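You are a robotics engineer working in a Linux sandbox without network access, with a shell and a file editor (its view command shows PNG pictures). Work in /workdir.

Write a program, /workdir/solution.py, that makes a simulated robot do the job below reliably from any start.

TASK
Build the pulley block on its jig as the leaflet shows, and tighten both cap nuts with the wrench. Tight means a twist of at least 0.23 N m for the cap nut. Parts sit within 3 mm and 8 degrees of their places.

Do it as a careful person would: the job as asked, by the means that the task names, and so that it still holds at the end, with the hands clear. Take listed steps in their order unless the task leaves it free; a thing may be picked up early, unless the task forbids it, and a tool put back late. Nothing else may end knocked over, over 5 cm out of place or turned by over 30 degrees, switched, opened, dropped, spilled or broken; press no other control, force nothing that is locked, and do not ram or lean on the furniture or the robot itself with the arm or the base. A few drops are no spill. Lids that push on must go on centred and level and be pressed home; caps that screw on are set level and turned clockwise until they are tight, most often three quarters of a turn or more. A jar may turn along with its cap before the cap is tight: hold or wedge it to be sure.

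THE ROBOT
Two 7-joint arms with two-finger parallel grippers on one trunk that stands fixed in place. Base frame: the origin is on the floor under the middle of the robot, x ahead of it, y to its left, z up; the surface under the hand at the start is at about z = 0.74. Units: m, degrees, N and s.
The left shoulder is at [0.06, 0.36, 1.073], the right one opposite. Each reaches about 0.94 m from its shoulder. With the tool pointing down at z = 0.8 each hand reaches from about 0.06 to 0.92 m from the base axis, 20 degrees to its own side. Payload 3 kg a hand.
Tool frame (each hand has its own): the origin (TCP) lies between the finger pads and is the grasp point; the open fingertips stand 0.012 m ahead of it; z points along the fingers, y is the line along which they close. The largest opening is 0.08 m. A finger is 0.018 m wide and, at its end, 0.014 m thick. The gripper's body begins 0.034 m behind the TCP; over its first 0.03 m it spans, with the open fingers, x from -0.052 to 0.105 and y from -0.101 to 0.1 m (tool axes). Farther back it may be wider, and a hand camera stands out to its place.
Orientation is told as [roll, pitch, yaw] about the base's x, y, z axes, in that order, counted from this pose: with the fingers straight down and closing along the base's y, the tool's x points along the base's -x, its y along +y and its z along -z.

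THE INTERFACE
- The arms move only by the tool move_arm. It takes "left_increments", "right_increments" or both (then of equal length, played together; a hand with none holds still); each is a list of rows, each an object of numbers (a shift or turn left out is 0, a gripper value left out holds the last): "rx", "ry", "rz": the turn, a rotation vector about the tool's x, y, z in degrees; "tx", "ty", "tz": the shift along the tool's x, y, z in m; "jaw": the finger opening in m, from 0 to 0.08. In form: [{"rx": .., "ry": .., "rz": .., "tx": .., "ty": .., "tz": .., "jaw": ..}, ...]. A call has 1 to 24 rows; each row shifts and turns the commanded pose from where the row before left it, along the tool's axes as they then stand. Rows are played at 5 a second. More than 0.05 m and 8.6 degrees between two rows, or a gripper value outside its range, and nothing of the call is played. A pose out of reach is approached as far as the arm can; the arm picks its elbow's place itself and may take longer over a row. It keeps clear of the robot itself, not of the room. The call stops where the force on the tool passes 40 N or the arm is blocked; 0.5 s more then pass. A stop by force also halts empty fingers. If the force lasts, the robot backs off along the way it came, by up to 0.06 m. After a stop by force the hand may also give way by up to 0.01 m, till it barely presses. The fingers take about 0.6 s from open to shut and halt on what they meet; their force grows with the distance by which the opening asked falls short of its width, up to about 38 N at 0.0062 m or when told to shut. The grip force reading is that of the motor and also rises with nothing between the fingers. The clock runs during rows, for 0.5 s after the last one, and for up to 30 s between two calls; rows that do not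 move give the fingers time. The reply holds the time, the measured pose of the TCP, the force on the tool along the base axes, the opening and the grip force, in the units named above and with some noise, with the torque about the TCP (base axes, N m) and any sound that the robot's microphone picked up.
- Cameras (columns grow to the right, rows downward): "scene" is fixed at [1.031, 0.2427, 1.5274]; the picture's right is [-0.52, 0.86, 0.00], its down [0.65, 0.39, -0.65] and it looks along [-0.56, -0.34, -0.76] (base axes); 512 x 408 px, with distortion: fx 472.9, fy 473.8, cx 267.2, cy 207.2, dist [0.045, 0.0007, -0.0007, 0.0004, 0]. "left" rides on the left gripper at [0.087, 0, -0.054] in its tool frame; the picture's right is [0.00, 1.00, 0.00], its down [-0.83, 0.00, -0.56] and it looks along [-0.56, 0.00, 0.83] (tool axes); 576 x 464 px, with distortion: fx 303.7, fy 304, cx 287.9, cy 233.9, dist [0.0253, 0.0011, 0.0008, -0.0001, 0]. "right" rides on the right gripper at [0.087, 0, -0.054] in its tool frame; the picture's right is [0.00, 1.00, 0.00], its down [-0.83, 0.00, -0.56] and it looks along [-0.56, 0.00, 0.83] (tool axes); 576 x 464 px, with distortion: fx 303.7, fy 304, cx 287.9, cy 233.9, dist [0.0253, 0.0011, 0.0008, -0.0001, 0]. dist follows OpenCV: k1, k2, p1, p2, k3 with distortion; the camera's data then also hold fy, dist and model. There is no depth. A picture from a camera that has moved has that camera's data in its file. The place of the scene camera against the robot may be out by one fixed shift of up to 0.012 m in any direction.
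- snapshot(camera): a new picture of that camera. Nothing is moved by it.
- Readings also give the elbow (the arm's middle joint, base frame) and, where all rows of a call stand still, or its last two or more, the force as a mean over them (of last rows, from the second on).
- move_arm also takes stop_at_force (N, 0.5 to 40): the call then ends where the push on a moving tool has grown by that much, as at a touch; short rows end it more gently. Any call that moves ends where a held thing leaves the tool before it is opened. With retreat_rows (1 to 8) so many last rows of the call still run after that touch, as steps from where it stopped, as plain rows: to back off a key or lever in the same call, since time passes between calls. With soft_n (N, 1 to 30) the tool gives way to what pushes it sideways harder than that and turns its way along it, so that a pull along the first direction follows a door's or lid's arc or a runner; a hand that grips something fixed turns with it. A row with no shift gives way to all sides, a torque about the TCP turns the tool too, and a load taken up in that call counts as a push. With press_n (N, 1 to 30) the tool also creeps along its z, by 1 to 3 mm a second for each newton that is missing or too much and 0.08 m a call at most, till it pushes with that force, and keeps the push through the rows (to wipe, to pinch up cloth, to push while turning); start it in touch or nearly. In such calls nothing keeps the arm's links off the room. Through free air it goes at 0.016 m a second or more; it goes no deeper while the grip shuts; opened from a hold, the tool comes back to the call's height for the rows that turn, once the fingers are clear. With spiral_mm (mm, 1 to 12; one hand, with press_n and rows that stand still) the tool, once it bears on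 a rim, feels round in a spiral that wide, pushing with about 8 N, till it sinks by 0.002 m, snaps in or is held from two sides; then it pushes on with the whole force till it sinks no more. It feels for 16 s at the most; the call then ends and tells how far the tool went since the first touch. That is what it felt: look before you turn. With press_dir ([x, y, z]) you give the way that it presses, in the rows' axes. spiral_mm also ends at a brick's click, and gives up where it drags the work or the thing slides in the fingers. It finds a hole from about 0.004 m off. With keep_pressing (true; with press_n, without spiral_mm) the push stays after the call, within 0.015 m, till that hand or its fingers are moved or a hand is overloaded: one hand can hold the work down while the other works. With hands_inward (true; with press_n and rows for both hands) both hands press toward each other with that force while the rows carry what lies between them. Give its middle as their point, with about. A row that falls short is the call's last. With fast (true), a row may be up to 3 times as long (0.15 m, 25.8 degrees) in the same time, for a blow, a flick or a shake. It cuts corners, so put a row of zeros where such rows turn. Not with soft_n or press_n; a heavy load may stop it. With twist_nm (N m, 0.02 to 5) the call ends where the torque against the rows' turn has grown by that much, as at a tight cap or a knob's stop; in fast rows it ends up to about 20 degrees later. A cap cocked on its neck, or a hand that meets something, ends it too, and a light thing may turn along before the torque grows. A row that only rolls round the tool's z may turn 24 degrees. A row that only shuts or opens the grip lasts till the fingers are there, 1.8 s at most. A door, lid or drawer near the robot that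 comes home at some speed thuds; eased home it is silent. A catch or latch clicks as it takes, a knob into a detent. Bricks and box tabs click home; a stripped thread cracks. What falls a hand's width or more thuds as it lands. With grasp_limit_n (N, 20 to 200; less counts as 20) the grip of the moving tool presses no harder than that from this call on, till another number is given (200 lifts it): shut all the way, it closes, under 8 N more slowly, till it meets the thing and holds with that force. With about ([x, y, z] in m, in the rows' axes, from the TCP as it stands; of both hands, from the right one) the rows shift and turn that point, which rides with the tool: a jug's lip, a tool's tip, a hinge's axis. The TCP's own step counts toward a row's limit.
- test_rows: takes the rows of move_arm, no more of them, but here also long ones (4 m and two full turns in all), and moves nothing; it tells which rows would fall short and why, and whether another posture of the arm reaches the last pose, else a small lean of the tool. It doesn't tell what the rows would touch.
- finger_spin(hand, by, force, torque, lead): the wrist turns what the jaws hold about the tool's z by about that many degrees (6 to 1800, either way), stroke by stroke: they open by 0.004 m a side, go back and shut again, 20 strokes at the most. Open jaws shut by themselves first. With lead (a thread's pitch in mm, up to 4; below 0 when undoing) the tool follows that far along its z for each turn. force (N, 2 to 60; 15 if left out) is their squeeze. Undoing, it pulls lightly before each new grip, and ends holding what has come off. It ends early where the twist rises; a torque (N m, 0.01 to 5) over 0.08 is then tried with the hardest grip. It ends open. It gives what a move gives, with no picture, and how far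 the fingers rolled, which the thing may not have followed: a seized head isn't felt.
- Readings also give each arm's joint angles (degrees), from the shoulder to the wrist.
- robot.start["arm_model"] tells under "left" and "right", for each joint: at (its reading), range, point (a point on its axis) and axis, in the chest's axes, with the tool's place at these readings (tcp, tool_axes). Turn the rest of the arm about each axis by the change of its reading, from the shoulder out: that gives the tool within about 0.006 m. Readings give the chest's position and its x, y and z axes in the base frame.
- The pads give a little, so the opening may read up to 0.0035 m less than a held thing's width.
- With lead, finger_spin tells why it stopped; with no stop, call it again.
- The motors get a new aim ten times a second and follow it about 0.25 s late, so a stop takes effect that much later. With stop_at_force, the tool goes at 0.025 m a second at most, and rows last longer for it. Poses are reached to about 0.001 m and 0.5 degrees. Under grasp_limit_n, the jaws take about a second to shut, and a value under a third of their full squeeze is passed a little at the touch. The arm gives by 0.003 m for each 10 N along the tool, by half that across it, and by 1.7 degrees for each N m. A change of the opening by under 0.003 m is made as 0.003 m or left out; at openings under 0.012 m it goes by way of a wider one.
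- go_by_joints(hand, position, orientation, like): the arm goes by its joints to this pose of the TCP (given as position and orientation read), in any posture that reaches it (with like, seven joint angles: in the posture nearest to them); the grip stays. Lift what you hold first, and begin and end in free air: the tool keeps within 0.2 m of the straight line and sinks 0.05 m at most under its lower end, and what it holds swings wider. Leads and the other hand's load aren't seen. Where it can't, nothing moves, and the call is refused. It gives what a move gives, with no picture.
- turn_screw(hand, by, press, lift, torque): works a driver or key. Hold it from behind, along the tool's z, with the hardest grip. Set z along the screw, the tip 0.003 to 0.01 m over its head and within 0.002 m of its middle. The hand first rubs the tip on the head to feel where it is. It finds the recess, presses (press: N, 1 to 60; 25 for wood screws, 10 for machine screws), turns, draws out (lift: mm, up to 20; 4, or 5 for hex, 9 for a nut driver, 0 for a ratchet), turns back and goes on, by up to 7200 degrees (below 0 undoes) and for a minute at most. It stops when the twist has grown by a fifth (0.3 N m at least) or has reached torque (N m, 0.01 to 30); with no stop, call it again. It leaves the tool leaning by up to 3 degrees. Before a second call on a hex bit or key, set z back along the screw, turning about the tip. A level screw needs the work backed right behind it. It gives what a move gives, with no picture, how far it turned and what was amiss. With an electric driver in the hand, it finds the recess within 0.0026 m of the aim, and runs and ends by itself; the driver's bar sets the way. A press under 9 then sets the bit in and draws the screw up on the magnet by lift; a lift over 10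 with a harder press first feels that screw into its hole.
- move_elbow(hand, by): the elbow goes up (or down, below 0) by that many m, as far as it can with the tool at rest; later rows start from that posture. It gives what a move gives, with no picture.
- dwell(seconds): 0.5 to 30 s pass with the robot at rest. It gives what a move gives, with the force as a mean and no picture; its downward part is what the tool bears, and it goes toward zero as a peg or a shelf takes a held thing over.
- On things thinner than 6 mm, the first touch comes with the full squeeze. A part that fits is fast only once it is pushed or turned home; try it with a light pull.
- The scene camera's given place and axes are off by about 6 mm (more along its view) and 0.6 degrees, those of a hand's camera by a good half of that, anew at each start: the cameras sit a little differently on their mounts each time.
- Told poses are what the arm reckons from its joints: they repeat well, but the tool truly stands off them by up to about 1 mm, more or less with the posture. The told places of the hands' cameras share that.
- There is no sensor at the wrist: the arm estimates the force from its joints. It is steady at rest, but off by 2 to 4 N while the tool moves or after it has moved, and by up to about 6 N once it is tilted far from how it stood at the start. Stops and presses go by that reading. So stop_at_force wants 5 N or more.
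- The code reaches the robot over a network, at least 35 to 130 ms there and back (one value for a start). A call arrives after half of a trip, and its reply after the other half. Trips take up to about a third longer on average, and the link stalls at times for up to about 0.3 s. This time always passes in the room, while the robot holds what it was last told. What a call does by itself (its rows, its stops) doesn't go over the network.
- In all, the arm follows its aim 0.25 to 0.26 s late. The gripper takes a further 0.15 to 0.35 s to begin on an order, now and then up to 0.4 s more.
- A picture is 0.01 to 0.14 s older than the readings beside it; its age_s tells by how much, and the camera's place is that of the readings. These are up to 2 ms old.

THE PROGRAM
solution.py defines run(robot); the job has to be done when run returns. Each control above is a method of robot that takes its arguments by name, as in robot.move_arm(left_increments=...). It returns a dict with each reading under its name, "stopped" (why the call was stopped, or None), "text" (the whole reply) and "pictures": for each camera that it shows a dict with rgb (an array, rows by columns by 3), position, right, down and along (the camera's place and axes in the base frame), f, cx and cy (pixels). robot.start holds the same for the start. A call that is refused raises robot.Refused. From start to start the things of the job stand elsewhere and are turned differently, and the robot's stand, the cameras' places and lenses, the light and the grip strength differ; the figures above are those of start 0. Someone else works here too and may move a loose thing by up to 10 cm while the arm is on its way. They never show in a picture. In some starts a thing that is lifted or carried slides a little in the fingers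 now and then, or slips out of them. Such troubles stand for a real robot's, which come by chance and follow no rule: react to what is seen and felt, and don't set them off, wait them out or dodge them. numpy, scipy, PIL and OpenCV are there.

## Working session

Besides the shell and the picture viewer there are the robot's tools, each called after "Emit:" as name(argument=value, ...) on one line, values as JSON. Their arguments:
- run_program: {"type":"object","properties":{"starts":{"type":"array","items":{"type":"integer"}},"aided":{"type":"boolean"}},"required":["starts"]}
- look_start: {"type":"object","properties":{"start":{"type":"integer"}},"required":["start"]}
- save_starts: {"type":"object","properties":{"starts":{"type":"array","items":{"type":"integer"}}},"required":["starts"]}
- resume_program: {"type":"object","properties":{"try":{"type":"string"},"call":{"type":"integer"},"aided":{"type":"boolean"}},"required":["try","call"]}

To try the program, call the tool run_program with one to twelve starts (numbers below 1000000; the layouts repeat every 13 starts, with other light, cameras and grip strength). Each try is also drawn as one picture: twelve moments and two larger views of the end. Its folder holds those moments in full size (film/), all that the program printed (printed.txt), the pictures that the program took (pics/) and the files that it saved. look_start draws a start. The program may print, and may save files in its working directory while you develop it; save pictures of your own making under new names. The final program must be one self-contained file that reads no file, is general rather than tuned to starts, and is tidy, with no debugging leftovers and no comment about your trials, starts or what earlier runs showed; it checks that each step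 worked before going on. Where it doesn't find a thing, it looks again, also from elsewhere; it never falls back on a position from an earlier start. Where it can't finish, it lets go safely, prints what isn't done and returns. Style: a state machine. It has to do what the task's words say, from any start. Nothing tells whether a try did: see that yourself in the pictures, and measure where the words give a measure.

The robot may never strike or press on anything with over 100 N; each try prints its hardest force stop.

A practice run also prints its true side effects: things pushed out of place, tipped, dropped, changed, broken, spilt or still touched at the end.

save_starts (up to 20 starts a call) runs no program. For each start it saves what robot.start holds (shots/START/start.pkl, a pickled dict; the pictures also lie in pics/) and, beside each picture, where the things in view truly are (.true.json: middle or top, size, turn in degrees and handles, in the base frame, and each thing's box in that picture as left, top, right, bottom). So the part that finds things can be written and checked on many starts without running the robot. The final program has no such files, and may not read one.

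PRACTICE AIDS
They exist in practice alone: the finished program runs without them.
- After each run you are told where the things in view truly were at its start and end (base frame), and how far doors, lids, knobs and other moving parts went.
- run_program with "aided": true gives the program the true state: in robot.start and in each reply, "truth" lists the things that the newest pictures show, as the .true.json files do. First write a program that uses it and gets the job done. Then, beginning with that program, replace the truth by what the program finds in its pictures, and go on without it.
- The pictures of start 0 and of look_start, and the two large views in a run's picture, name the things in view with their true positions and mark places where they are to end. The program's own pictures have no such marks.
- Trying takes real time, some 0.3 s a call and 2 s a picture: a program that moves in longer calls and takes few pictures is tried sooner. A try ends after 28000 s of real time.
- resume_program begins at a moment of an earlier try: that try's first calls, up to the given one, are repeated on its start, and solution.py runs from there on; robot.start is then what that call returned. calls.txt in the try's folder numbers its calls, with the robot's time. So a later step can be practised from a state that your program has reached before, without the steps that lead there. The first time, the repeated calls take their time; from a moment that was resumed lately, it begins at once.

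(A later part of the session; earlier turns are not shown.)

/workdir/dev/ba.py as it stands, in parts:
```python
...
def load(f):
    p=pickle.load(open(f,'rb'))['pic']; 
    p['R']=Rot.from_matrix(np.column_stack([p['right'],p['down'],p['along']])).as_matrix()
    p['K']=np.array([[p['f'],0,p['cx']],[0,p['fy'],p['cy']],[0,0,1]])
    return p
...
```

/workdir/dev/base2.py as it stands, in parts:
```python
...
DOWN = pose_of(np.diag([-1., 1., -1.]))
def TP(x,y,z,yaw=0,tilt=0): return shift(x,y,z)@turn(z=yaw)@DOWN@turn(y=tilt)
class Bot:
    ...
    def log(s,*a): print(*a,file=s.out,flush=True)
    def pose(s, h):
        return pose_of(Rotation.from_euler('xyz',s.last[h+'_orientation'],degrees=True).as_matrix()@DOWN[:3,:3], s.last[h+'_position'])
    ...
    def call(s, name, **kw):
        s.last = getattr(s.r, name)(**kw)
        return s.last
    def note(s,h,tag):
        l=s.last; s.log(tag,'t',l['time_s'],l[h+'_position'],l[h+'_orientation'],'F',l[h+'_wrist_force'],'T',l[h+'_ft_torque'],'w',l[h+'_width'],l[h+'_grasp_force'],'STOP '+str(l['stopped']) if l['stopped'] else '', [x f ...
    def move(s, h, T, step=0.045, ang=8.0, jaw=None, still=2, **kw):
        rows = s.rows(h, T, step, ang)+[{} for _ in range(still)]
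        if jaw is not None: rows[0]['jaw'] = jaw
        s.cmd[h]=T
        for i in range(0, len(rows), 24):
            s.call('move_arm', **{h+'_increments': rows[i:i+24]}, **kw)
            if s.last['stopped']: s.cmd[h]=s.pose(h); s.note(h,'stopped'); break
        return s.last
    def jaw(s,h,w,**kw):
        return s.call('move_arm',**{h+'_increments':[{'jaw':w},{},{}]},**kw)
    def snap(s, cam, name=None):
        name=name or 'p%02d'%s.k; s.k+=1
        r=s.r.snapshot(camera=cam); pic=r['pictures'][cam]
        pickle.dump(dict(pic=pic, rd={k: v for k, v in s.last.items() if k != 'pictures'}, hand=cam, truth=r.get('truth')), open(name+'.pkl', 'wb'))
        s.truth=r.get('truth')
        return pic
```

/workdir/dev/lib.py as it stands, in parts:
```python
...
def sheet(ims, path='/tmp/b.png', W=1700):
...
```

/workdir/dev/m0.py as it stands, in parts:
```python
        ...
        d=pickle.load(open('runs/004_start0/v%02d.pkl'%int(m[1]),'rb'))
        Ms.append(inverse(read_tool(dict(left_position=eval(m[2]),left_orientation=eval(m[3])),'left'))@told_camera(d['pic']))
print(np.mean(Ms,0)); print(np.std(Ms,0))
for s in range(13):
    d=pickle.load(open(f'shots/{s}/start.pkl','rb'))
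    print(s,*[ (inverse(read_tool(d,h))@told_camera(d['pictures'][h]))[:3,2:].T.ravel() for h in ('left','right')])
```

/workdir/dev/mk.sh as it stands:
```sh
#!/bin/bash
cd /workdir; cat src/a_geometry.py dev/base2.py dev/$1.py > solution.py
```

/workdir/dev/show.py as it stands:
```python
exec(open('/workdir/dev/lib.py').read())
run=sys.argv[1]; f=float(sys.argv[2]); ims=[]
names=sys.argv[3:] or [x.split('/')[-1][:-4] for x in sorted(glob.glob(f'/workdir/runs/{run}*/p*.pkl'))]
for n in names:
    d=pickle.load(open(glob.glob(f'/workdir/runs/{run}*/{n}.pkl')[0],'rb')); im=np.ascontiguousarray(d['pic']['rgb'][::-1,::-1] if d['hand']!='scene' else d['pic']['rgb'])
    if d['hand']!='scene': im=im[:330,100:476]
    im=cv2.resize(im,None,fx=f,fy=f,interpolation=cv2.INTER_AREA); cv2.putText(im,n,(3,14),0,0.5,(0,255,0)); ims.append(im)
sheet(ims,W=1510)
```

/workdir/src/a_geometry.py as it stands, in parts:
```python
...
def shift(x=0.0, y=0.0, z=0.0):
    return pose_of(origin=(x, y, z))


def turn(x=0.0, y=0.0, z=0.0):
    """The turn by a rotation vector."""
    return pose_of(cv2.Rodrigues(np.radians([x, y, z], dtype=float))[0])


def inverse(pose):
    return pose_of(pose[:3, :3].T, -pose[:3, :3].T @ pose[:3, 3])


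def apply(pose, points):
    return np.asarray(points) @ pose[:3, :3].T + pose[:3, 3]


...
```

View /tmp/b.png

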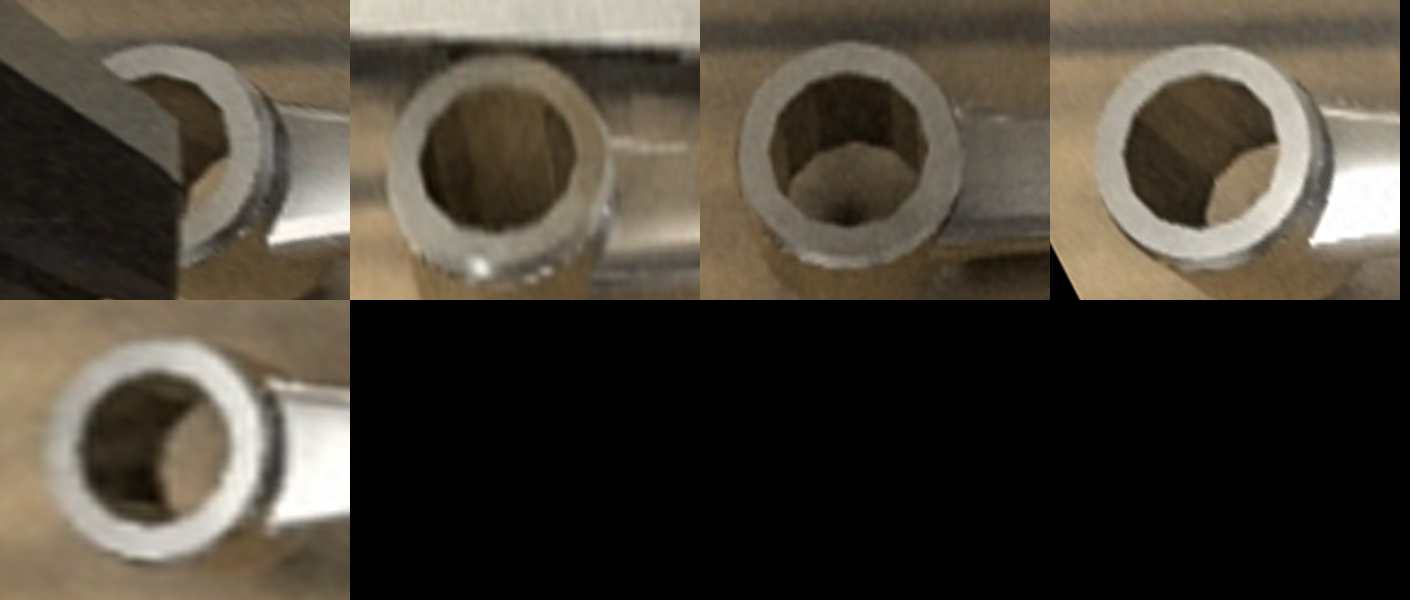

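```bash
cd /workdir; python - <<'EOF'
exec(open('/workdir/dev/lib.py').read())
st=pickle.load(open('shots/0/start.pkl','rb')); print(st['arm_model']['right'])
for f in sorted(glob.glob('runs/005_start0/right*.pkl')+glob.glob('runs/006_start0/p0[0248].pkl')+glob.glob('runs/007_start0/p0[03].pkl')+glob.glob('runs/008_start0/p*.pkl')):
    r=pickle.load(open(f,'rb'))['rd']; print(f[5:],r['right_position'],r['right_orientation'],r['right_joint angles'],r['right_elbow'],r.get("right joints allow a turn about the tool's z of"))
EOF
```

```text
{'at': [0.86, -24.19, 4.85, 142.31, 2.25, 61.8, 4.25], 'range': [[-164.0, 164.0], [-99.0, 99.0], [-164.0, 164.0], [6.0, 174.0], [-164.0, 164.0], [-33.0, 179.0], [-209.0, 119.0]], 'point': [[0.06, -0.36, 0.0], [0.06, -0.36, 0.0], [-0.0695, -0.3619, 0.2882], [0.0054, -0.3538, 0.3219], [0.3815, -0.3228, 0.2133], [0.3815, -0.3228, 0.2133], [0.4693, -0.3163, 0.1063]], 'axis': [[0.0, 0.0, 1.0], [-0.015, 0.9999, 0.0], [-0.4098, -0.0062, 0.9122], [-0.0921, 0.9951, -0.0346], [0.8791, 0.0649, -0.4722], [-0.0736, 0.9973, 0.0], [0.0004, 0.0001, -1.0]], 'slides': [False, False, False, False, False, False, False], 'tcp': [0.4694, -0.3163, 0.0063], 'tool_axes': [[-1.0, 0.0004, -0.0004], [0.0004, 1.0, 0.0001], [0.0004, 0.0001, -1.0]]}
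005_start0/right07.pkl [0.635, -0.1191, 0.8707] [0.0, 0.0, 0.0] [9.8, 28.7, 13.6, 110.9, -9.8, 41.5, 29.2] [0.276, -0.3031, 1.312] None
005_start0/right08.pkl [0.635, -0.119, 0.8707] [0.2, 0.1, -44.9] [17.6, 28.0, 5.4, 111.1, -3.6, 40.9, 70.0] [0.268, -0.286, 1.3132] None
005_start0/right09.pkl [0.6351, -0.1193, 0.8709] [-0.1, 0.2, -89.8] [25.4, 28.0, -2.9, 111.0, 2.4, 41.1, 110.9] [0.2609, -0.2691, 1.313] None
005_start0/right10.pkl [0.6349, -0.1195, 0.8709] [-0.1, 0.2, -135.0] [84.8, 70.4, -78.0, 105.6, 73.9, 73.8, 118.5] [0.1682, -0.0651, 1.1631] None
005_start0/right11.pkl [0.6349, -0.1196, 0.9205] [0.2, 0.1, -90.2] [85.5, 63.4, -79.6, 105.6, 66.3, 73.9, 75.9] [0.164, -0.078, 1.201] None
005_start0/right12.pkl [0.5997, -0.1193, 0.9207] [-0.2, 0.0, -90.0] [92.0, 62.6, -82.0, 112.6, 66.6, 73.2, 75.0] [0.1312, -0.0719, 1.208] None
005_start0/right13.pkl [0.6598, -0.0793, 0.9201] [-0.2, 0.0, -90.0] [81.1, 65.8, -77.5, 95.6, 66.4, 76.5, 81.0] [0.1851, -0.0799, 1.1862] None
006_start0/p00.pkl [0.6762, -0.1303, 0.8547] [0.0, -0.1, -0.1] [8.1, 35.5, 13.6, 102.2, -11.4, 43.6, 27.6] [0.3031, -0.3061, 1.2838] [130.0, -260.0]
006_start0/p02.pkl [0.6767, -0.1298, 0.8415] [0.1, 0.1, -0.1] [8.3, 36.9, 13.2, 101.9, -11.6, 42.5, 27.7] [0.309, -0.3041, 1.277] [130.0, -260.0]
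006_start0/p04.pkl [0.6761, -0.13, 0.8266] [0.1, 0.1, -0.1] [8.0, 38.6, 13.5, 101.8, -12.7, 41.1, 28.4] [0.3151, -0.3051, 1.27] [130.0, -260.0]
006_start0/p08.pkl [0.6037, -0.1304, 0.8378] [0.0, 0.0, -0.1] [8.8, 28.1, 14.0, 118.3, -11.6, 34.9, 30.9] [0.274, -0.3072, 1.314] [130.0, -270.0]
007_start0/p00.pkl [0.5064, 0.0902, 0.7765] [-0.4, 45.1, -43.9] [46.6, 48.8, -13.9, 94.4, 61.8, 67.7, 39.1] [0.2742, -0.1631, 1.2209] [80.0, -310.0]
007_start0/p03.pkl [0.601, -0.1239, 0.8367] [-0.3, -44.9, -70.1] [86.2, 56.8, -57.1, 110.6, 3.8, 48.1, 105.7] [0.1478, -0.0759, 1.208] [40.0, -350.0]
008_start0/p00.pkl [0.6036, -0.1307, 0.8286] [-0.2, 0.0, -38.0] [54.2, 33.3, -31.3, 117.1, 28.0, 37.2, 42.3] [0.2312, -0.1961, 1.2979] [90.0, -300.0]
008_start0/p01.pkl [0.6042, -0.1308, 0.8268] [-0.4, -0.1, -77.8] [43.1, 30.7, -20.1, 117.4, 17.7, 35.2, 88.8] [0.2459, -0.2252, 1.305] None
008_start0/p02.pkl [0.6041, -0.1303, 0.8253] [0.1, 0.4, 61.5] [12.3, 29.5, 10.4, 117.8, -9.6, 33.9, -32.1] [0.2779, -0.2969, 1.3081] None
008_start0/p03.pkl [0.604, -0.1301, 0.8244] [-0.2, 0.8, 22.5] [17.9, 29.3, 5.0, 117.5, -4.6, 34.2, 3.5] [0.273, -0.2839, 1.3079] None
008_start0/p04.pkl [0.6043, -0.1302, 0.8236] [-0.7, 0.5, -18.1] [24.5, 29.3, -1.6, 117.5, 1.1, 34.0, 40.2] [0.267, -0.2681, 1.3079] None
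008_start0/p05.pkl [0.6045, -0.1307, 0.8226] [0.4, 0.6, 122.6] [-1.9, 32.3, 24.6, 117.1, -23.6, 35.6, -83.7] [0.2928, -0.333, 1.2998] None
008_start0/p06.pkl [0.6049, -0.1304, 0.8221] [-0.5, 0.1, -8.7] [22.6, 29.5, 0.3, 117.8, -1.0, 33.1, 32.4] [0.27, -0.2721, 1.3082] None
008_start0/p07.pkl [0.6049, -0.1305, 0.8221] [-0.4, 0.0, -9.8] [22.7, 29.4, 0.2, 117.9, -0.8, 33.0, 33.4] [0.269, -0.2722, 1.3081] None
```

```bash
cd /workdir; tail -n 2 runs/008_start0/calls.txt | cut -c1-200; cat > dev/e8.py <<'EOF'
def run(robot):
    b=Bot(robot); h='right'; Z=0.74; H=0.90
    S=(0.6754,-0.1301); K=(0.6037,-0.1303)
    def T(): b.snap(h); b.log([(t['name'],t['centre'],t['yaw'],t['tilt']) for t in b.truth if 'nut' in t['name'] or 'wrench' in t['name']])
    def exact(P,**kw):
        b.move(h,P,still=3,**kw)
        for i in range(2):
            e=P[:3,3]-b.pose(h)[:3,3]
            if np.linalg.norm(e)<0.0003: break
            b.move(h,shift(*e)@b.cmd[h],still=3)
    W=shift(.4774,-.1896,.7549)@turn(z=179.8)@turn(y=1.2)
    G=W@shift(0.072,0,0)@DOWN@turn(x=-16)@shift(z=-0.005)
    b.log(G)
    b.move(h,TP(*K,0.92,0),jaw=0.028); b.move(h,TP(0.5,-0.1,0.92,90)); b.move(h,shift(0,0.03,0.15)@G); b.move(h,shift(z=0.02)@G,step=0.02); b.move(h,G,step=0.003,stop_at_force=8); b.note(h,'at'); T()
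    b.jaw(h,0); b.note(h,'grip'); T()
    held=inverse(b.pose(h))@W
    b.move(h,shift(0,0.02,0.13)@G,step=0.02); b.note(h,'lift'); T()
    for hd in (110,140):
        P=shift(*K,0.8125)@turn(z=hd)@inverse(held)
        b.move(h,shift(z=0.06)@P); exact(shift(z=0.021)@P,step=0.01); b.note(h,'over'); T()
        b.move(h,shift(z=-0.021)@b.cmd[h],step=0.002,stop_at_force=6); b.note(h,'down'); T(); b.log((b.pose(h)@held)[:3,3])
        b.move(h,shift(z=0.04)@b.cmd[h],step=0.005); b.note(h,'up')
EOF
dev/mk.sh e8
```

```text
125 445.1 s finger_spin
126 445.2 s snapshot
```

Emit:
resume_program(try="008_start0", call=123, aided=true)

```text
start 0: the program ran to its end; ended at 475 s after 25 calls; force stops 0; side effects: pb wrench is still touched; picture: runs/009_start0/film.png
truly, at the start (base frame, m): long axle sleeve middle [0.744, -0.045, 0.758], turned -119.0 degrees; nylon sheave middle [0.797, -0.117, 0.748], turned 146.0 degrees; short collar middle [0.448, -0.115, 0.746], turned 88.0 degrees; nylon sheave middle [0.747, 0.024, 0.748], turned -42.0 degrees; short collar middle [0.54, -0.184, 0.746], turned -81.0 degrees; divider disc middle [0.451, 0.032, 0.751], turned -180.0 degrees; cheek plate middle [0.34, 0.035, 0.752], turned 180.0 degrees; lifting hook middle [0.577, 0.025, 0.747], turned 79.0 degrees; cap nut middle [0.505, 0.093, 0.748], turned -44.0 degrees; cap nut middle [0.832, -0.033, 0.748], turned 145.0 degrees; leaflet middle [0.606, -0.341, 0.873], turned 175.0 degrees; wrench middle [0.385, -0.19, 0.755], turned -180.0 degrees; ignition lead boot middle [0.565, -0.563, 0.747], turned 180.0 degrees; ignition lead boot middle [0.625, -0.563, 0.747], turned 180.0 degrees
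truly, at the end (base frame, m): nylon sheave middle [0.676, -0.129, 0.792], turned 146.0 degrees; nylon sheave middle [0.675, -0.13, 0.772], turned -42.0 degrees; divider disc middle [0.676, -0.129, 0.782], turned -180.0 degrees; cheek plate middle [0.641, -0.13, 0.803], turned 180.0 degrees; lifting hook middle [0.566, -0.128, 0.782], turned -178.0 degrees; cap nut middle [0.604, -0.13, 0.815], turned 141.0 degrees; cap nut middle [0.832, -0.033, 0.748], turned 145.0 degrees; wrench middle [0.531, -0.077, 0.84], turned 148.0 degrees; leaflet middle [0.606, -0.341, 0.873], turned 175.0 degrees; red dripper middle [0.92, -0.03, 0.754], turned 180.0 degrees
```

```bash
cd /workdir; cut -c1-260 runs/009_start0/log.txt; sed -i 's/if d\[.hand.\]!=.scene.: im=im\[:330,100:476\]/if d["hand"]!="scene": im=im[:,100:476]/' dev/show.py; python dev/show.py 009 0.8
```

```text
[[ 0.99977459 -0.00912791  0.01916887  0.40532038]
 [-0.00348989 -0.96123569 -0.27570595 -0.1879702 ]
 [ 0.02094242  0.2755769  -0.96105088  0.7581974 ]
 [ 0.          0.          0.          1.        ]]
at t 446.5 [0.4054, -0.1891, 0.76] [16.0, 1.3, -179.8] F [-1.8, -1.8, 4.5] T [0.15, -0.06, 0.09] w 0.0274 0.0  ['stops so far: 1, the hardest at 40 N']
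[('cap nut', [0.604, -0.13, 0.815], 141.0, 0), ('cap nut', [0.832, -0.033, 0.748], 145.0, 90), ('wrench', [0.385, -0.19, 0.755], -180.0, 2)]
grip t 448.2 [0.4056, -0.1892, 0.7598] [16.1, 1.3, -179.8] F [-1.1, -1.4, 4.2] T [0.0, -0.04, 0.03] w 0.0166 37.4  ['stops so far: 1, the hardest at 40 N']
[('cap nut', [0.604, -0.13, 0.815], 141.0, 0), ('cap nut', [0.832, -0.033, 0.748], 145.0, 90), ('wrench', [0.385, -0.191, 0.755], -180.0, 2)]
lift t 450.6 [0.4045, -0.1694, 0.8885] [16.0, 1.3, -179.8] F [-0.9, 0.0, -0.5] T [-0.09, -0.16, 0.02] w 0.0165 38.0  ['stops so far: 1, the hardest at 40 N']
[('cap nut', [0.604, -0.13, 0.815], 141.0, 0), ('cap nut', [0.832, -0.033, 0.748], 145.0, 90), ('wrench', [0.384, -0.172, 0.883], -180.0, 2)]
over t 457.0 [0.5794, -0.0629, 0.84] [16.2, 0.3, 110.6] F [-1.3, -0.6, -0.3] T [-0.01, -0.29, 0.0] w 0.0165 37.8  ['stops so far: 1, the hardest at 40 N']
[('cap nut', [0.604, -0.13, 0.815], 141.0, 0), ('cap nut', [0.832, -0.033, 0.748], 145.0, 90), ('wrench', [0.57, -0.044, 0.835], 111.0, 2)]
stopped t 459.4 [0.5789, -0.0627, 0.8259] [16.2, 0.3, 110.6] F [-0.7, 0.0, -0.6] T [-0.02, -0.17, -0.09] w 0.005 38.3 STOP stopped in row 9 (right hand): the force on the tool changed by as much as was asked; the commanded pose now lies on the row's line, as f
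down t 459.4 [0.5789, -0.0627, 0.8259] [16.2, 0.3, 110.6] F [-0.7, 0.0, -0.6] T [-0.02, -0.17, -0.09] w 0.005 38.3 STOP stopped in row 9 (right hand): the force on the tool changed by as much as was asked; the commanded pose now lies on the row's line, as far 
[('cap nut', [0.604, -0.13, 0.815], 141.0, 0), ('cap nut', [0.832, -0.033, 0.748], 145.0, 90), ('wrench', [0.567, -0.047, 0.807], 118.0, 75)]
[ 0.60350796 -0.13004999  0.81974884]
up t 462.3 [0.5796, -0.0625, 0.8664] [16.2, 0.3, 110.6] F [-0.5, -0.4, -0.4] T [-0.11, -0.11, -0.06] w 0.005 37.5  ['stops so far: 1, the hardest at 40 N']
over t 468.8 [0.5492, -0.0841, 0.8397] [16.0, 0.2, 140.2] F [-1.9, 0.6, 0.3] T [-0.07, -0.44, 0.01] w 0.005 38.0  ['stops so far: 1, the hardest at 40 N']
[('cap nut', [0.604, -0.13, 0.815], 141.0, 0), ('cap nut', [0.832, -0.033, 0.748], 145.0, 90), ('wrench', [0.531, -0.076, 0.821], 147.0, 75)]
down t 472.1 [0.5481, -0.0841, 0.8194] [15.8, 0.1, 140.7] F [-2.0, 0.4, 0.9] T [0.03, -0.35, 0.09] w 0.005 37.5  ['stops so far: 1, the hardest at 40 N']
[('cap nut', [0.604, -0.13, 0.815], 141.0, 0), ('cap nut', [0.832, -0.033, 0.748], 145.0, 90), ('wrench', [0.531, -0.077, 0.8], 148.0, 74)]
[ 0.60317828 -0.12997764  0.81299413]
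up t 475.0 [0.5484, -0.0843, 0.8596] [15.8, 0.0, 140.7] F [-1.3, -0.1, -1.2] T [-0.07, -0.35, -0.02] w 0.005 38.0  ['stops so far: 1, the hardest at 40 N']
```

View /tmp/b.png

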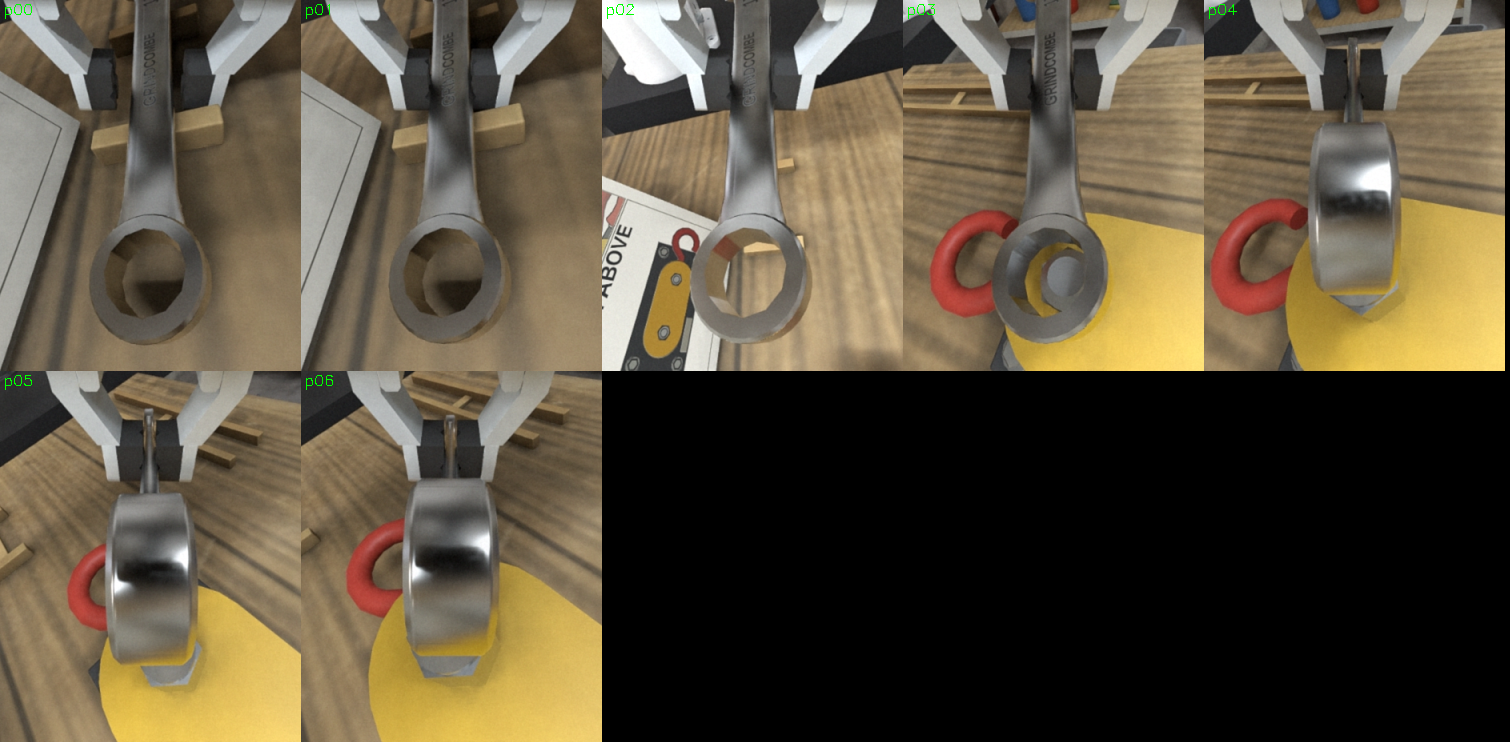

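```bash
cd /workdir; cat > dev/t3.py <<'EOF'
exec(open('/workdir/dev/lib.py').read())
for s in range(13):
    T={}
    for f in glob.glob(f'shots/{s}/pics/*.true.json'):
        for t in json.load(open(f))['things']: T[(t['name'],tuple(t['centre']))]=t
    w=[t for t in T.values() if t['name']=='wrench']; l=[t for t in T.values() if 'leaflet' in t['name']]
    if not w or not l: print(s,'no wrench',len(w),len(l)); continue
    w=w[0]; l=min(l,key=lambda t:np.hypot(*(np.array(t['centre'])-w['centre'])[:2]))
    Wp=shift(*w['centre'])@turn(z=w['yaw'])@shift(-0.093); L=shift(*l['centre'][:2],0.74)@turn(z=l['yaw'])@shift(y=-0.0965)
    ends=apply(inverse(Wp)@L,[[-.21,0,0],[.21,0,0]])
    print(s,w['centre'],w['yaw'],l['yaw'],'leaflet foot in wrench frame',(ends[:,:2]*1000).round().tolist())
EOF
python dev/t3.py
python - <<'EOF'
s=open('/workdir/dev/e8.py').read()
s=s.replace("G=W@shift(0.072,0,0)@DOWN@turn(x=-16)@shift(z=-0.005)","G=W@shift(0.116,0,0)@DOWN@shift(z=-0.002)")
s=s.replace("    for hd in (110,140):","""    W2=shift(0.50,-0.06,0.7462)@turn(z=180)@turn(y=0.5)
    b.move(h,shift(z=0.02)@W2@inverse(held)); b.move(h,W2@inverse(held),step=0.002,stop_at_force=6); b.note(h,'stage'); b.jaw(h,0.028); T()
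    G=W2@shift(0.072,0,0)@DOWN@shift(z=-0.0075)
    b.move(h,shift(z=0.02)@G,step=0.02); b.move(h,G,step=0.003,stop_at_force=8); b.jaw(h,0); b.note(h,'grip'); T()
    held=inverse(b.pose(h))@W2; held[1,3]=0
    b.move(h,shift(0,0.0,0.13)@G,step=0.02); b.note(h,'lift'); T()
    for hd in (111,141):""")
open('/workdir/dev/e8.py','w').write(s)
EOF
dev/mk.sh e8
```

```text
0 [0.385, -0.19, 0.755] -180.0 175.0 leaflet foot in wrench frame [[-346.0, 73.0], [73.0, 37.0]]
1 [0.385, -0.19, 0.755] -180.0 -177.0 leaflet foot in wrench frame [[-233.0, 73.0], [187.0, 95.0]]
2 [0.385, -0.09, 0.755] -180.0 -174.0 leaflet foot in wrench frame [[-228.0, 63.0], [190.0, 107.0]]
3 [0.335, -0.04, 0.755] -180.0 -174.0 leaflet foot in wrench frame [[-200.0, 46.0], [218.0, 90.0]]
4 no wrench 1 0
5 [0.385, -0.19, 0.755] -180.0 -175.0 leaflet foot in wrench frame [[-224.0, 68.0], [195.0, 104.0]]
6 [0.335, -0.04, 0.755] -180.0 -177.0 leaflet foot in wrench frame [[-386.0, 37.0], [34.0, 59.0]]
7 [0.385, -0.14, 0.755] -180.0 -175.0 leaflet foot in wrench frame [[-214.0, 35.0], [205.0, 71.0]]
8 [0.385, -0.19, 0.755] -180.0 178.0 leaflet foot in wrench frame [[-247.0, 54.0], [173.0, 39.0]]
9 [0.385, -0.19, 0.755] -180.0 -178.0 leaflet foot in wrench frame [[-313.0, 71.0], [107.0, 86.0]]
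10 [0.485, -0.04, 0.755] -180.0 -169.0 leaflet foot in wrench frame [[-228.0, 38.0], [185.0, 118.0]]
11 no wrench 0 0
12 [0.335, -0.04, 0.755] -180.0 179.0 leaflet foot in wrench frame [[-271.0, 75.0], [149.0, 68.0]]
```

Emit:
resume_program(try="008_start0", call=123, aided=true)

```text
start 0: the program ran to its end; ended at 491 s after 36 calls; force stops 0; side effects: pb wrench is still touched; picture: runs/010_start0/film.png
truly, at the start (base frame, m): long axle sleeve middle [0.744, -0.045, 0.758], turned -119.0 degrees; nylon sheave middle [0.797, -0.117, 0.748], turned 146.0 degrees; short collar middle [0.448, -0.115, 0.746], turned 88.0 degrees; nylon sheave middle [0.747, 0.024, 0.748], turned -42.0 degrees; short collar middle [0.54, -0.184, 0.746], turned -81.0 degrees; divider disc middle [0.451, 0.032, 0.751], turned -180.0 degrees; cheek plate middle [0.34, 0.035, 0.752], turned 180.0 degrees; lifting hook middle [0.577, 0.025, 0.747], turned 79.0 degrees; cap nut middle [0.505, 0.093, 0.748], turned -44.0 degrees; cap nut middle [0.832, -0.033, 0.748], turned 145.0 degrees; leaflet middle [0.606, -0.341, 0.873], turned 175.0 degrees; wrench middle [0.385, -0.19, 0.755], turned -180.0 degrees; ignition lead boot middle [0.565, -0.563, 0.747], turned 180.0 degrees; ignition lead boot middle [0.625, -0.563, 0.747], turned 180.0 degrees
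truly, at the end (base frame, m): nylon sheave middle [0.676, -0.129, 0.792], turned 146.0 degrees; nylon sheave middle [0.675, -0.13, 0.772], turned -42.0 degrees; divider disc middle [0.676, -0.129, 0.782], turned -180.0 degrees; cheek plate middle [0.641, -0.13, 0.803], turned 180.0 degrees; lifting hook middle [0.566, -0.128, 0.782], turned -178.0 degrees; cap nut middle [0.604, -0.13, 0.815], turned 141.0 degrees; cap nut middle [0.832, -0.033, 0.748], turned 145.0 degrees; wrench middle [0.53, -0.073, 0.849], turned 142.0 degrees; leaflet middle [0.606, -0.341, 0.873], turned 175.0 degrees; red dripper middle [0.92, -0.03, 0.754], turned 180.0 degrees
```

```bash
cd /workdir; cut -c1-200 runs/010_start0/log.txt | tail -n +5; python dev/show.py 010 0.8 p03 p04 p05 p06 p07 p08 p09
```

```text
at t 446.5 [0.3613, -0.1908, 0.7542] [-0.2, 1.3, -180.0] F [0.3, -0.7, 1.1] T [0.06, -0.02, 0.03] w 0.0278 0.1  ['stops so far: 1, the hardest at 40 N']
[('cap nut', [0.832, -0.033, 0.748], 145.0, 90), ('wrench', [0.385, -0.19, 0.755], -180.0, 2)]
grip t 448.2 [0.3613, -0.1908, 0.7541] [-0.2, 1.3, -180.0] F [0.2, -1.0, 1.1] T [0.08, -0.04, 0.02] w 0.0181 38.3  ['stops so far: 1, the hardest at 40 N']
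[('cap nut', [0.832, -0.033, 0.748], 145.0, 90), ('wrench', [0.385, -0.192, 0.755], -179.0, 1)]
lift t 450.6 [0.3609, -0.1704, 0.8842] [-0.2, 1.2, -180.0] F [0.1, 0.1, -0.9] T [-0.05, -0.09, -0.01] w 0.0181 37.8  ['stops so far: 1, the hardest at 40 N']
[('cap nut', [0.832, -0.033, 0.748], 145.0, 90), ('wrench', [0.385, -0.171, 0.885], -179.0, 1)]
stopped t 454.9 [0.3831, -0.0624, 0.7526] [0.0, 0.8, -179.6] F [-0.2, -0.7, 1.9] T [0.05, -0.18, -0.07] w 0.0181 38.1 STOP stopped in row 9 (right hand): the force on the tool changed by as much as wa
stage t 454.9 [0.3831, -0.0624, 0.7526] [0.0, 0.8, -179.6] F [-0.2, -0.7, 1.9] T [0.05, -0.18, -0.07] w 0.0181 38.1 STOP stopped in row 9 (right hand): the force on the tool changed by as much as was 
[('cap nut', [0.832, -0.033, 0.748], 145.0, 90), ('wrench', [0.407, -0.064, 0.745], -178.0, 1)]
grip t 461.9 [0.4283, -0.06, 0.7527] [0.0, 0.3, 180.0] F [-0.7, 0.7, 1.7] T [0.11, -0.16, 0.0] w 0.0169 37.6  ['stops so far: 1, the hardest at 40 N']
[('cap nut', [0.832, -0.033, 0.748], 145.0, 90), ('wrench', [0.407, -0.061, 0.745], -179.0, 1)]
lift t 464.4 [0.4291, -0.0604, 0.8825] [0.0, 0.3, 179.9] F [0.5, -0.1, -0.9] T [0.1, -0.15, -0.01] w 0.0169 37.8  ['stops so far: 1, the hardest at 40 N']
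[('cap nut', [0.832, -0.033, 0.748], 145.0, 90), ('wrench', [0.408, -0.062, 0.875], -179.0, 1)]
over t 472.0 [0.578, -0.0631, 0.8404] [0.2, -0.5, 111.2] F [0.3, -0.9, -0.9] T [0.05, -0.12, -0.1] w 0.0169 38.6  ['stops so far: 1, the hardest at 40 N']
[('cap nut', [0.604, -0.13, 0.815], 141.0, 0), ('cap nut', [0.832, -0.033, 0.748], 145.0, 90), ('wrench', [0.569, -0.043, 0.833], 112.0, 0)]
down t 475.3 [0.5781, -0.0634, 0.82] [0.2, -0.5, 111.2] F [-0.5, 0.5, -1.0] T [-0.03, -0.26, 0.1] w 0.0169 38.9  ['stops so far: 1, the hardest at 40 N']
[('cap nut', [0.604, -0.13, 0.815], 141.0, 0), ('cap nut', [0.832, -0.033, 0.748], 145.0, 90), ('wrench', [0.569, -0.044, 0.812], 112.0, 0)]
[ 0.60397076 -0.13016517  0.81249959]
up t 477.9 [0.5783, -0.0635, 0.8595] [0.2, -0.5, 111.2] F [0.0, -0.7, -1.3] T [0.11, -0.09, 0.04] w 0.0169 38.0  ['stops so far: 1, the hardest at 40 N']
over t 484.5 [0.5477, -0.0858, 0.8409] [-0.2, -0.3, 140.8] F [-1.2, 0.3, -0.4] T [-0.01, -0.29, -0.04] w 0.0169 37.5  ['stops so far: 1, the hardest at 40 N']
[('cap nut', [0.604, -0.13, 0.815], 141.0, 0), ('cap nut', [0.832, -0.033, 0.748], 145.0, 90), ('wrench', [0.53, -0.073, 0.833], 142.0, 0)]
down t 487.7 [0.5473, -0.085, 0.8196] [0.0, -0.5, 141.0] F [-0.7, 0.5, 0.5] T [0.09, -0.17, 0.07] w 0.0169 38.0  ['stops so far: 1, the hardest at 40 N']
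[('cap nut', [0.604, -0.13, 0.815], 141.0, 0), ('cap nut', [0.832, -0.033, 0.748], 145.0, 90), ('wrench', [0.53, -0.072, 0.809], 142.0, 11)]
[ 0.6029454  -0.13006076  0.81209955]
up t 490.6 [0.5476, -0.0853, 0.8595] [0.0, -0.6, 140.9] F [0.0, 0.2, -0.7] T [0.11, -0.13, -0.12] w 0.0169 38.1  ['stops so far: 1, the hardest at 40 N']
```

View /tmp/b.png

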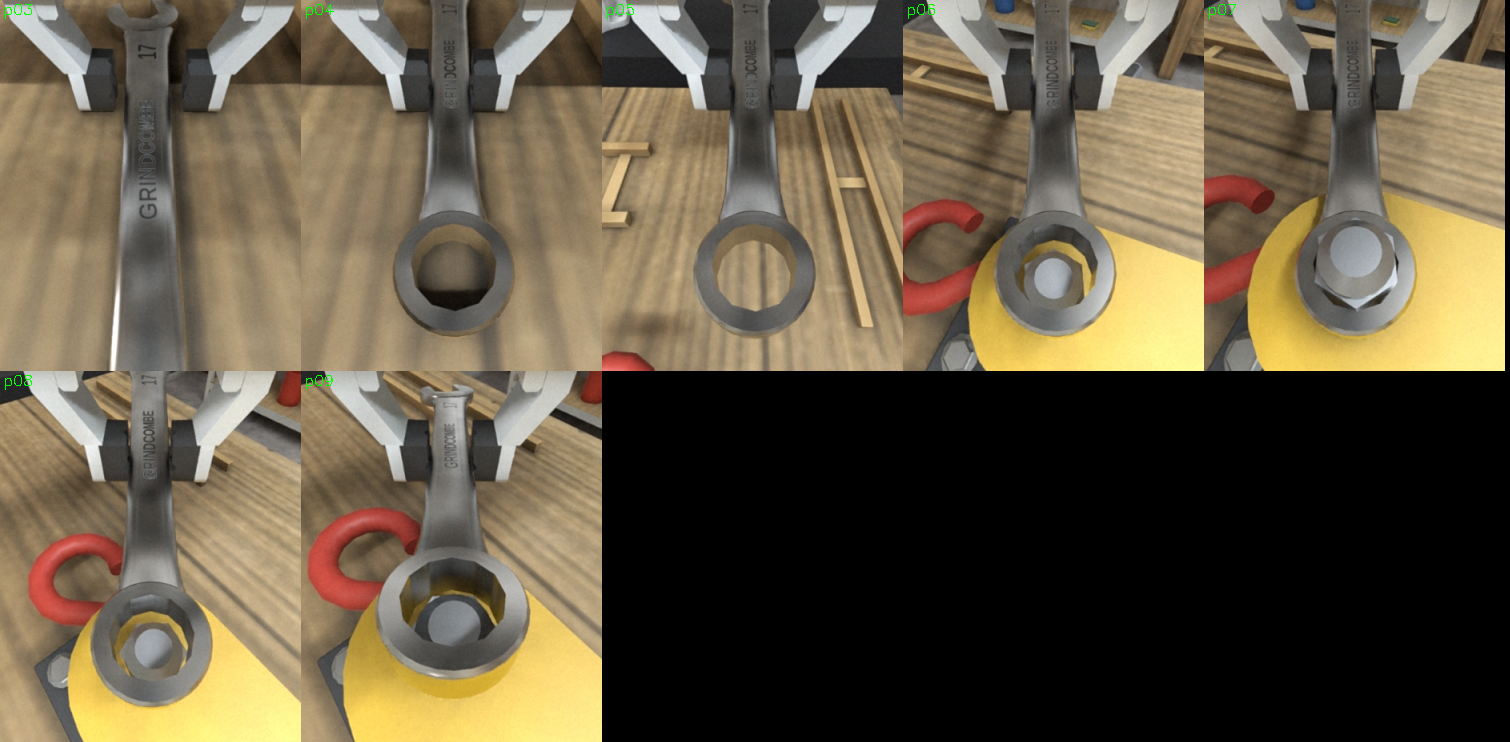

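```bash
cd /workdir; tail -n 14 runs/010_start0/calls.txt | cut -c1-200; cat > dev/e9.py <<'EOF'
def run(robot):
    b=Bot(robot); h='right'
    K=np.array([0.6039,-0.1302,0.8125])
    def rep(tag):
        l=b.call('dwell',seconds=1.0); P=b.pose(h); F=np.array(l[h+'_wrist_force']); T=np.array(l[h+'_ft_torque'])
        b.snap(h)
        b.log(tag,'yaw',l[h+'_orientation'][2],'F',F,'Tz',T[2],'about nut %.3f'%(T[2]+np.cross(P[:3,3]-K,F)[2]),'w',l[h+'_width'],[(t['yaw'],t['tilt']) for t in b.truth if ('nut' in t['name'] and t['centre'][2]>0.8) or 'wrench' in t['name']])
    rep('start')
    for i in range(24):
        P=shift(*K)@turn(z=-3)@shift(*-K)@b.cmd[h]
        l=b.move(h,P,ang=1.0,still=0); b.log([x for x in l['text'].split('\n') if not x.startswith(('left','right','chest','time_s','stops so'))])
        rep(i)
EOF
dev/mk.sh e9
```

```text
146 470.6 s move_arm
147 472.0 s move_arm
148 472.1 s snapshot
149 475.3 s move_arm
150 475.4 s snapshot
151 477.9 s move_arm
152 479.7 s move_arm
153 481.7 s move_arm
154 483.1 s move_arm
155 484.5 s move_arm
156 484.6 s snapshot
157 487.7 s move_arm
158 487.8 s snapshot
159 490.6 s move_arm
```

Emit:
resume_program(try="010_start0", call=149, aided=true)

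```text
start 0: the program ran to its end; ended at 547 s after 74 calls; force stops 0; side effects: pb wrench is still touched; picture: runs/011_start0/film.png
truly, at the start (base frame, m): long axle sleeve middle [0.744, -0.045, 0.758], turned -119.0 degrees; nylon sheave middle [0.797, -0.117, 0.748], turned 146.0 degrees; short collar middle [0.448, -0.115, 0.746], turned 88.0 degrees; nylon sheave middle [0.747, 0.024, 0.748], turned -42.0 degrees; short collar middle [0.54, -0.184, 0.746], turned -81.0 degrees; divider disc middle [0.451, 0.032, 0.751], turned -180.0 degrees; cheek plate middle [0.34, 0.035, 0.752], turned 180.0 degrees; lifting hook middle [0.577, 0.025, 0.747], turned 79.0 degrees; cap nut middle [0.505, 0.093, 0.748], turned -44.0 degrees; cap nut middle [0.832, -0.033, 0.748], turned 145.0 degrees; leaflet middle [0.606, -0.341, 0.873], turned 175.0 degrees; wrench middle [0.385, -0.19, 0.755], turned -180.0 degrees; ignition lead boot middle [0.565, -0.563, 0.747], turned 180.0 degrees; ignition lead boot middle [0.625, -0.563, 0.747], turned 180.0 degrees
truly, at the end (base frame, m): nylon sheave middle [0.676, -0.13, 0.792], turned 146.0 degrees; nylon sheave middle [0.675, -0.13, 0.772], turned -42.0 degrees; divider disc middle [0.676, -0.13, 0.782], turned -180.0 degrees; cheek plate middle [0.64, -0.131, 0.803], turned 180.0 degrees; lifting hook middle [0.566, -0.128, 0.782], turned -178.0 degrees; cap nut middle [0.604, -0.13, 0.815], turned 77.0 degrees; cap nut middle [0.832, -0.033, 0.748], turned 145.0 degrees; wrench middle [0.67, -0.064, 0.812], turned 45.0 degrees; leaflet middle [0.606, -0.341, 0.873], turned 175.0 degrees; red dripper middle [0.92, -0.03, 0.754], turned 180.0 degrees
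```

```bash
cd /workdir; grep -v '^\[\]' runs/011_start0/log.txt | cut -c1-200
```

```text
start yaw 111.2 F [-0.5  0.5 -0.9] Tz 0.1 about nut 0.120 w 0.0169 [(141.0, 0), (112.0, 0)]
0 yaw 108.2 F [ 0.8 -1.6 -0.4] Tz 0.08 about nut 0.062 w 0.0169 [(141.0, 0), (109.0, 0)]
1 yaw 105.1 F [ 0.1 -1.3  0. ] Tz 0.04 about nut 0.057 w 0.0169 [(138.0, 0), (106.0, 0)]
2 yaw 102.3 F [ 1.1 -0.2  0.2] Tz 0.13 about nut 0.056 w 0.0169 [(136.0, 0), (103.0, 0)]
3 yaw 99.4 F [ 2.2  0.4 -2.8] Tz 0.2 about nut 0.040 w 0.0169 [(133.0, 0), (100.0, 0)]
4 yaw 96.6 F [ 2.7 -1.1  0.2] Tz 0.1 about nut -0.083 w 0.0169 [(130.0, 0), (98.0, 0)]
5 yaw 93.2 F [ 2.1 -1.4  0.8] Tz 0.29 about nut 0.146 w 0.0169 [(127.0, 0), (94.0, 0)]
6 yaw 90.4 F [2.1 0.9 0.3] Tz 0.23 about nut 0.079 w 0.0169 [(124.0, 0), (92.0, 0)]
7 yaw 87.4 F [ 0.8  0.1 -2.3] Tz 0.28 about nut 0.223 w 0.0169 [(121.0, 0), (89.0, 0)]
8 yaw 84.4 F [ 1.7 -1.9 -2.2] Tz 0.35 about nut 0.216 w 0.0169 [(118.0, 0), (86.0, 0)]
9 yaw 81.8 F [1.  0.6 1.4] Tz 0.36 about nut 0.295 w 0.0169 [(116.0, 0), (83.0, 0)]
10 yaw 78.7 F [-2.1  0.9 -1. ] Tz 0.24 about nut 0.400 w 0.0169 [(113.0, 0), (80.0, 0)]
11 yaw 75.8 F [-1.6  2.8 -1.5] Tz 0.39 about nut 0.549 w 0.0169 [(110.0, 0), (77.0, 0)]
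12 yaw 72.8 F [-1.2  2.9 -2.1] Tz 0.4 about nut 0.542 w 0.0169 [(107.0, 0), (75.0, 0)]
13 yaw 69.7 F [-4.6  1.8  1.1] Tz 0.49 about nut 0.844 w 0.0169 [(104.0, 0), (71.0, 0)]
14 yaw 66.9 F [-3.9  0.8  1.4] Tz 0.48 about nut 0.761 w 0.0169 [(101.0, 0), (69.0, 0)]
15 yaw 64.2 F [-7.2  1.6  0.9] Tz 0.52 about nut 1.037 w 0.0169 [(99.0, 0), (66.0, 0)]
16 yaw 61.0 F [-6.9  0.2  0.5] Tz 0.65 about nut 1.095 w 0.0169 [(96.0, 0), (63.0, 0)]
17 yaw 58.1 F [-6.6  3.5 -0.2] Tz 0.66 about nut 1.195 w 0.0168 [(93.0, 0), (61.0, 0)]
18 yaw 55.0 F [-7.9  4.2  0.8] Tz 0.69 about nut 1.330 w 0.0169 [(90.0, 0), (58.0, 0)]
19 yaw 52.1 F [-8.2  4.   1.2] Tz 0.64 about nut 1.285 w 0.0169 [(88.0, 0), (55.0, 0)]
20 yaw 49.5 F [-11.    5.4   2.1] Tz 0.7 about nut 1.561 w 0.0169 [(85.0, 0), (53.0, 0)]
21 yaw 46.5 F [-9.2  5.7  0.7] Tz 0.75 about nut 1.517 w 0.0171 [(83.0, 0), (50.0, 0)]
22 yaw 43.7 F [-10.3   5.2   1.3] Tz 0.87 about nut 1.665 w 0.0173 [(80.0, 0), (48.0, 0)]
23 yaw 40.5 F [-10.5   7.7   0.4] Tz 0.67 about nut 1.591 w 0.0174 [(77.0, 0), (45.0, 0)]
```

```bash
cd /workdir; python - <<'EOF'
exec(open('/workdir/dev/lib.py').read())
ims=[]
for s in range(1,13):
    st=pickle.load(open(f'shots/{s}/start.pkl','rb')); p=st['pictures']['scene']
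    im=cv2.resize(p['rgb'],(420,335),interpolation=cv2.INTER_AREA); cv2.putText(im,str(s),(3,14),0,0.6,(0,255,0),2); ims.append(im)
    print(s,np.round(p['position'],2),np.round(p['along'],2),round(p['f']),st['left_position'],st['right_position'])
sheet(ims,W=1680)
EOF
```

```text
1 [1.45 0.39 1.64] [-0.71 -0.3  -0.64] 564 [0.5886, 0.1431, 1.0192] [0.5783, -0.3389, 1.0759]
2 [1.05 0.64 1.39] [-0.56 -0.58 -0.59] 478 [0.5641, 0.2878, 1.0282] [0.6599, -0.1503, 1.0415]
3 [1.15 0.43 1.47] [-0.67 -0.27 -0.69] 474 [0.564, 0.3744, 1.0632] [0.4788, -0.0779, 1.0441]
4 [ 0.35 -0.77  1.41] [ 0.32  0.66 -0.68] 529 [0.5714, 0.1343, 1.0115] [0.5903, -0.3564, 1.0118]
5 [1.13 0.47 1.35] [-0.68 -0.5  -0.54] 466 [0.5594, 0.1686, 1.1044] [0.5084, -0.3505, 1.0333]
6 [1.   0.54 1.5 ] [-0.56 -0.42 -0.72] 473 [0.5864, 0.3381, 1.1118] [0.4547, -0.1699, 1.0179]
7 [1.36 0.69 1.5 ] [-0.68 -0.51 -0.52] 564 [0.5553, 0.261, 1.0395] [0.4691, -0.2145, 1.0704]
8 [1.27 0.64 1.68] [-0.58 -0.51 -0.64] 564 [0.5346, 0.1503, 1.0157] [0.5549, -0.2565, 1.0771]
9 [0.97 0.36 1.54] [-0.44 -0.45 -0.78] 425 [0.5191, 0.1541, 1.028] [0.5877, -0.3271, 1.104]
10 [1.11 0.66 1.36] [-0.59 -0.59 -0.55] 500 [0.5595, 0.4055, 1.0308] [0.4871, -0.1666, 1.0897]
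11 [ 0.54 -0.84  1.39] [ 0.11  0.75 -0.65] 431 [0.4805, 0.0648, 1.0236] [0.501, -0.3014, 1.0732]
12 [1.09 0.39 1.53] [-0.61 -0.26 -0.74] 457 [0.5762, 0.3196, 1.0122] [0.651, -0.1912, 1.0266]
```

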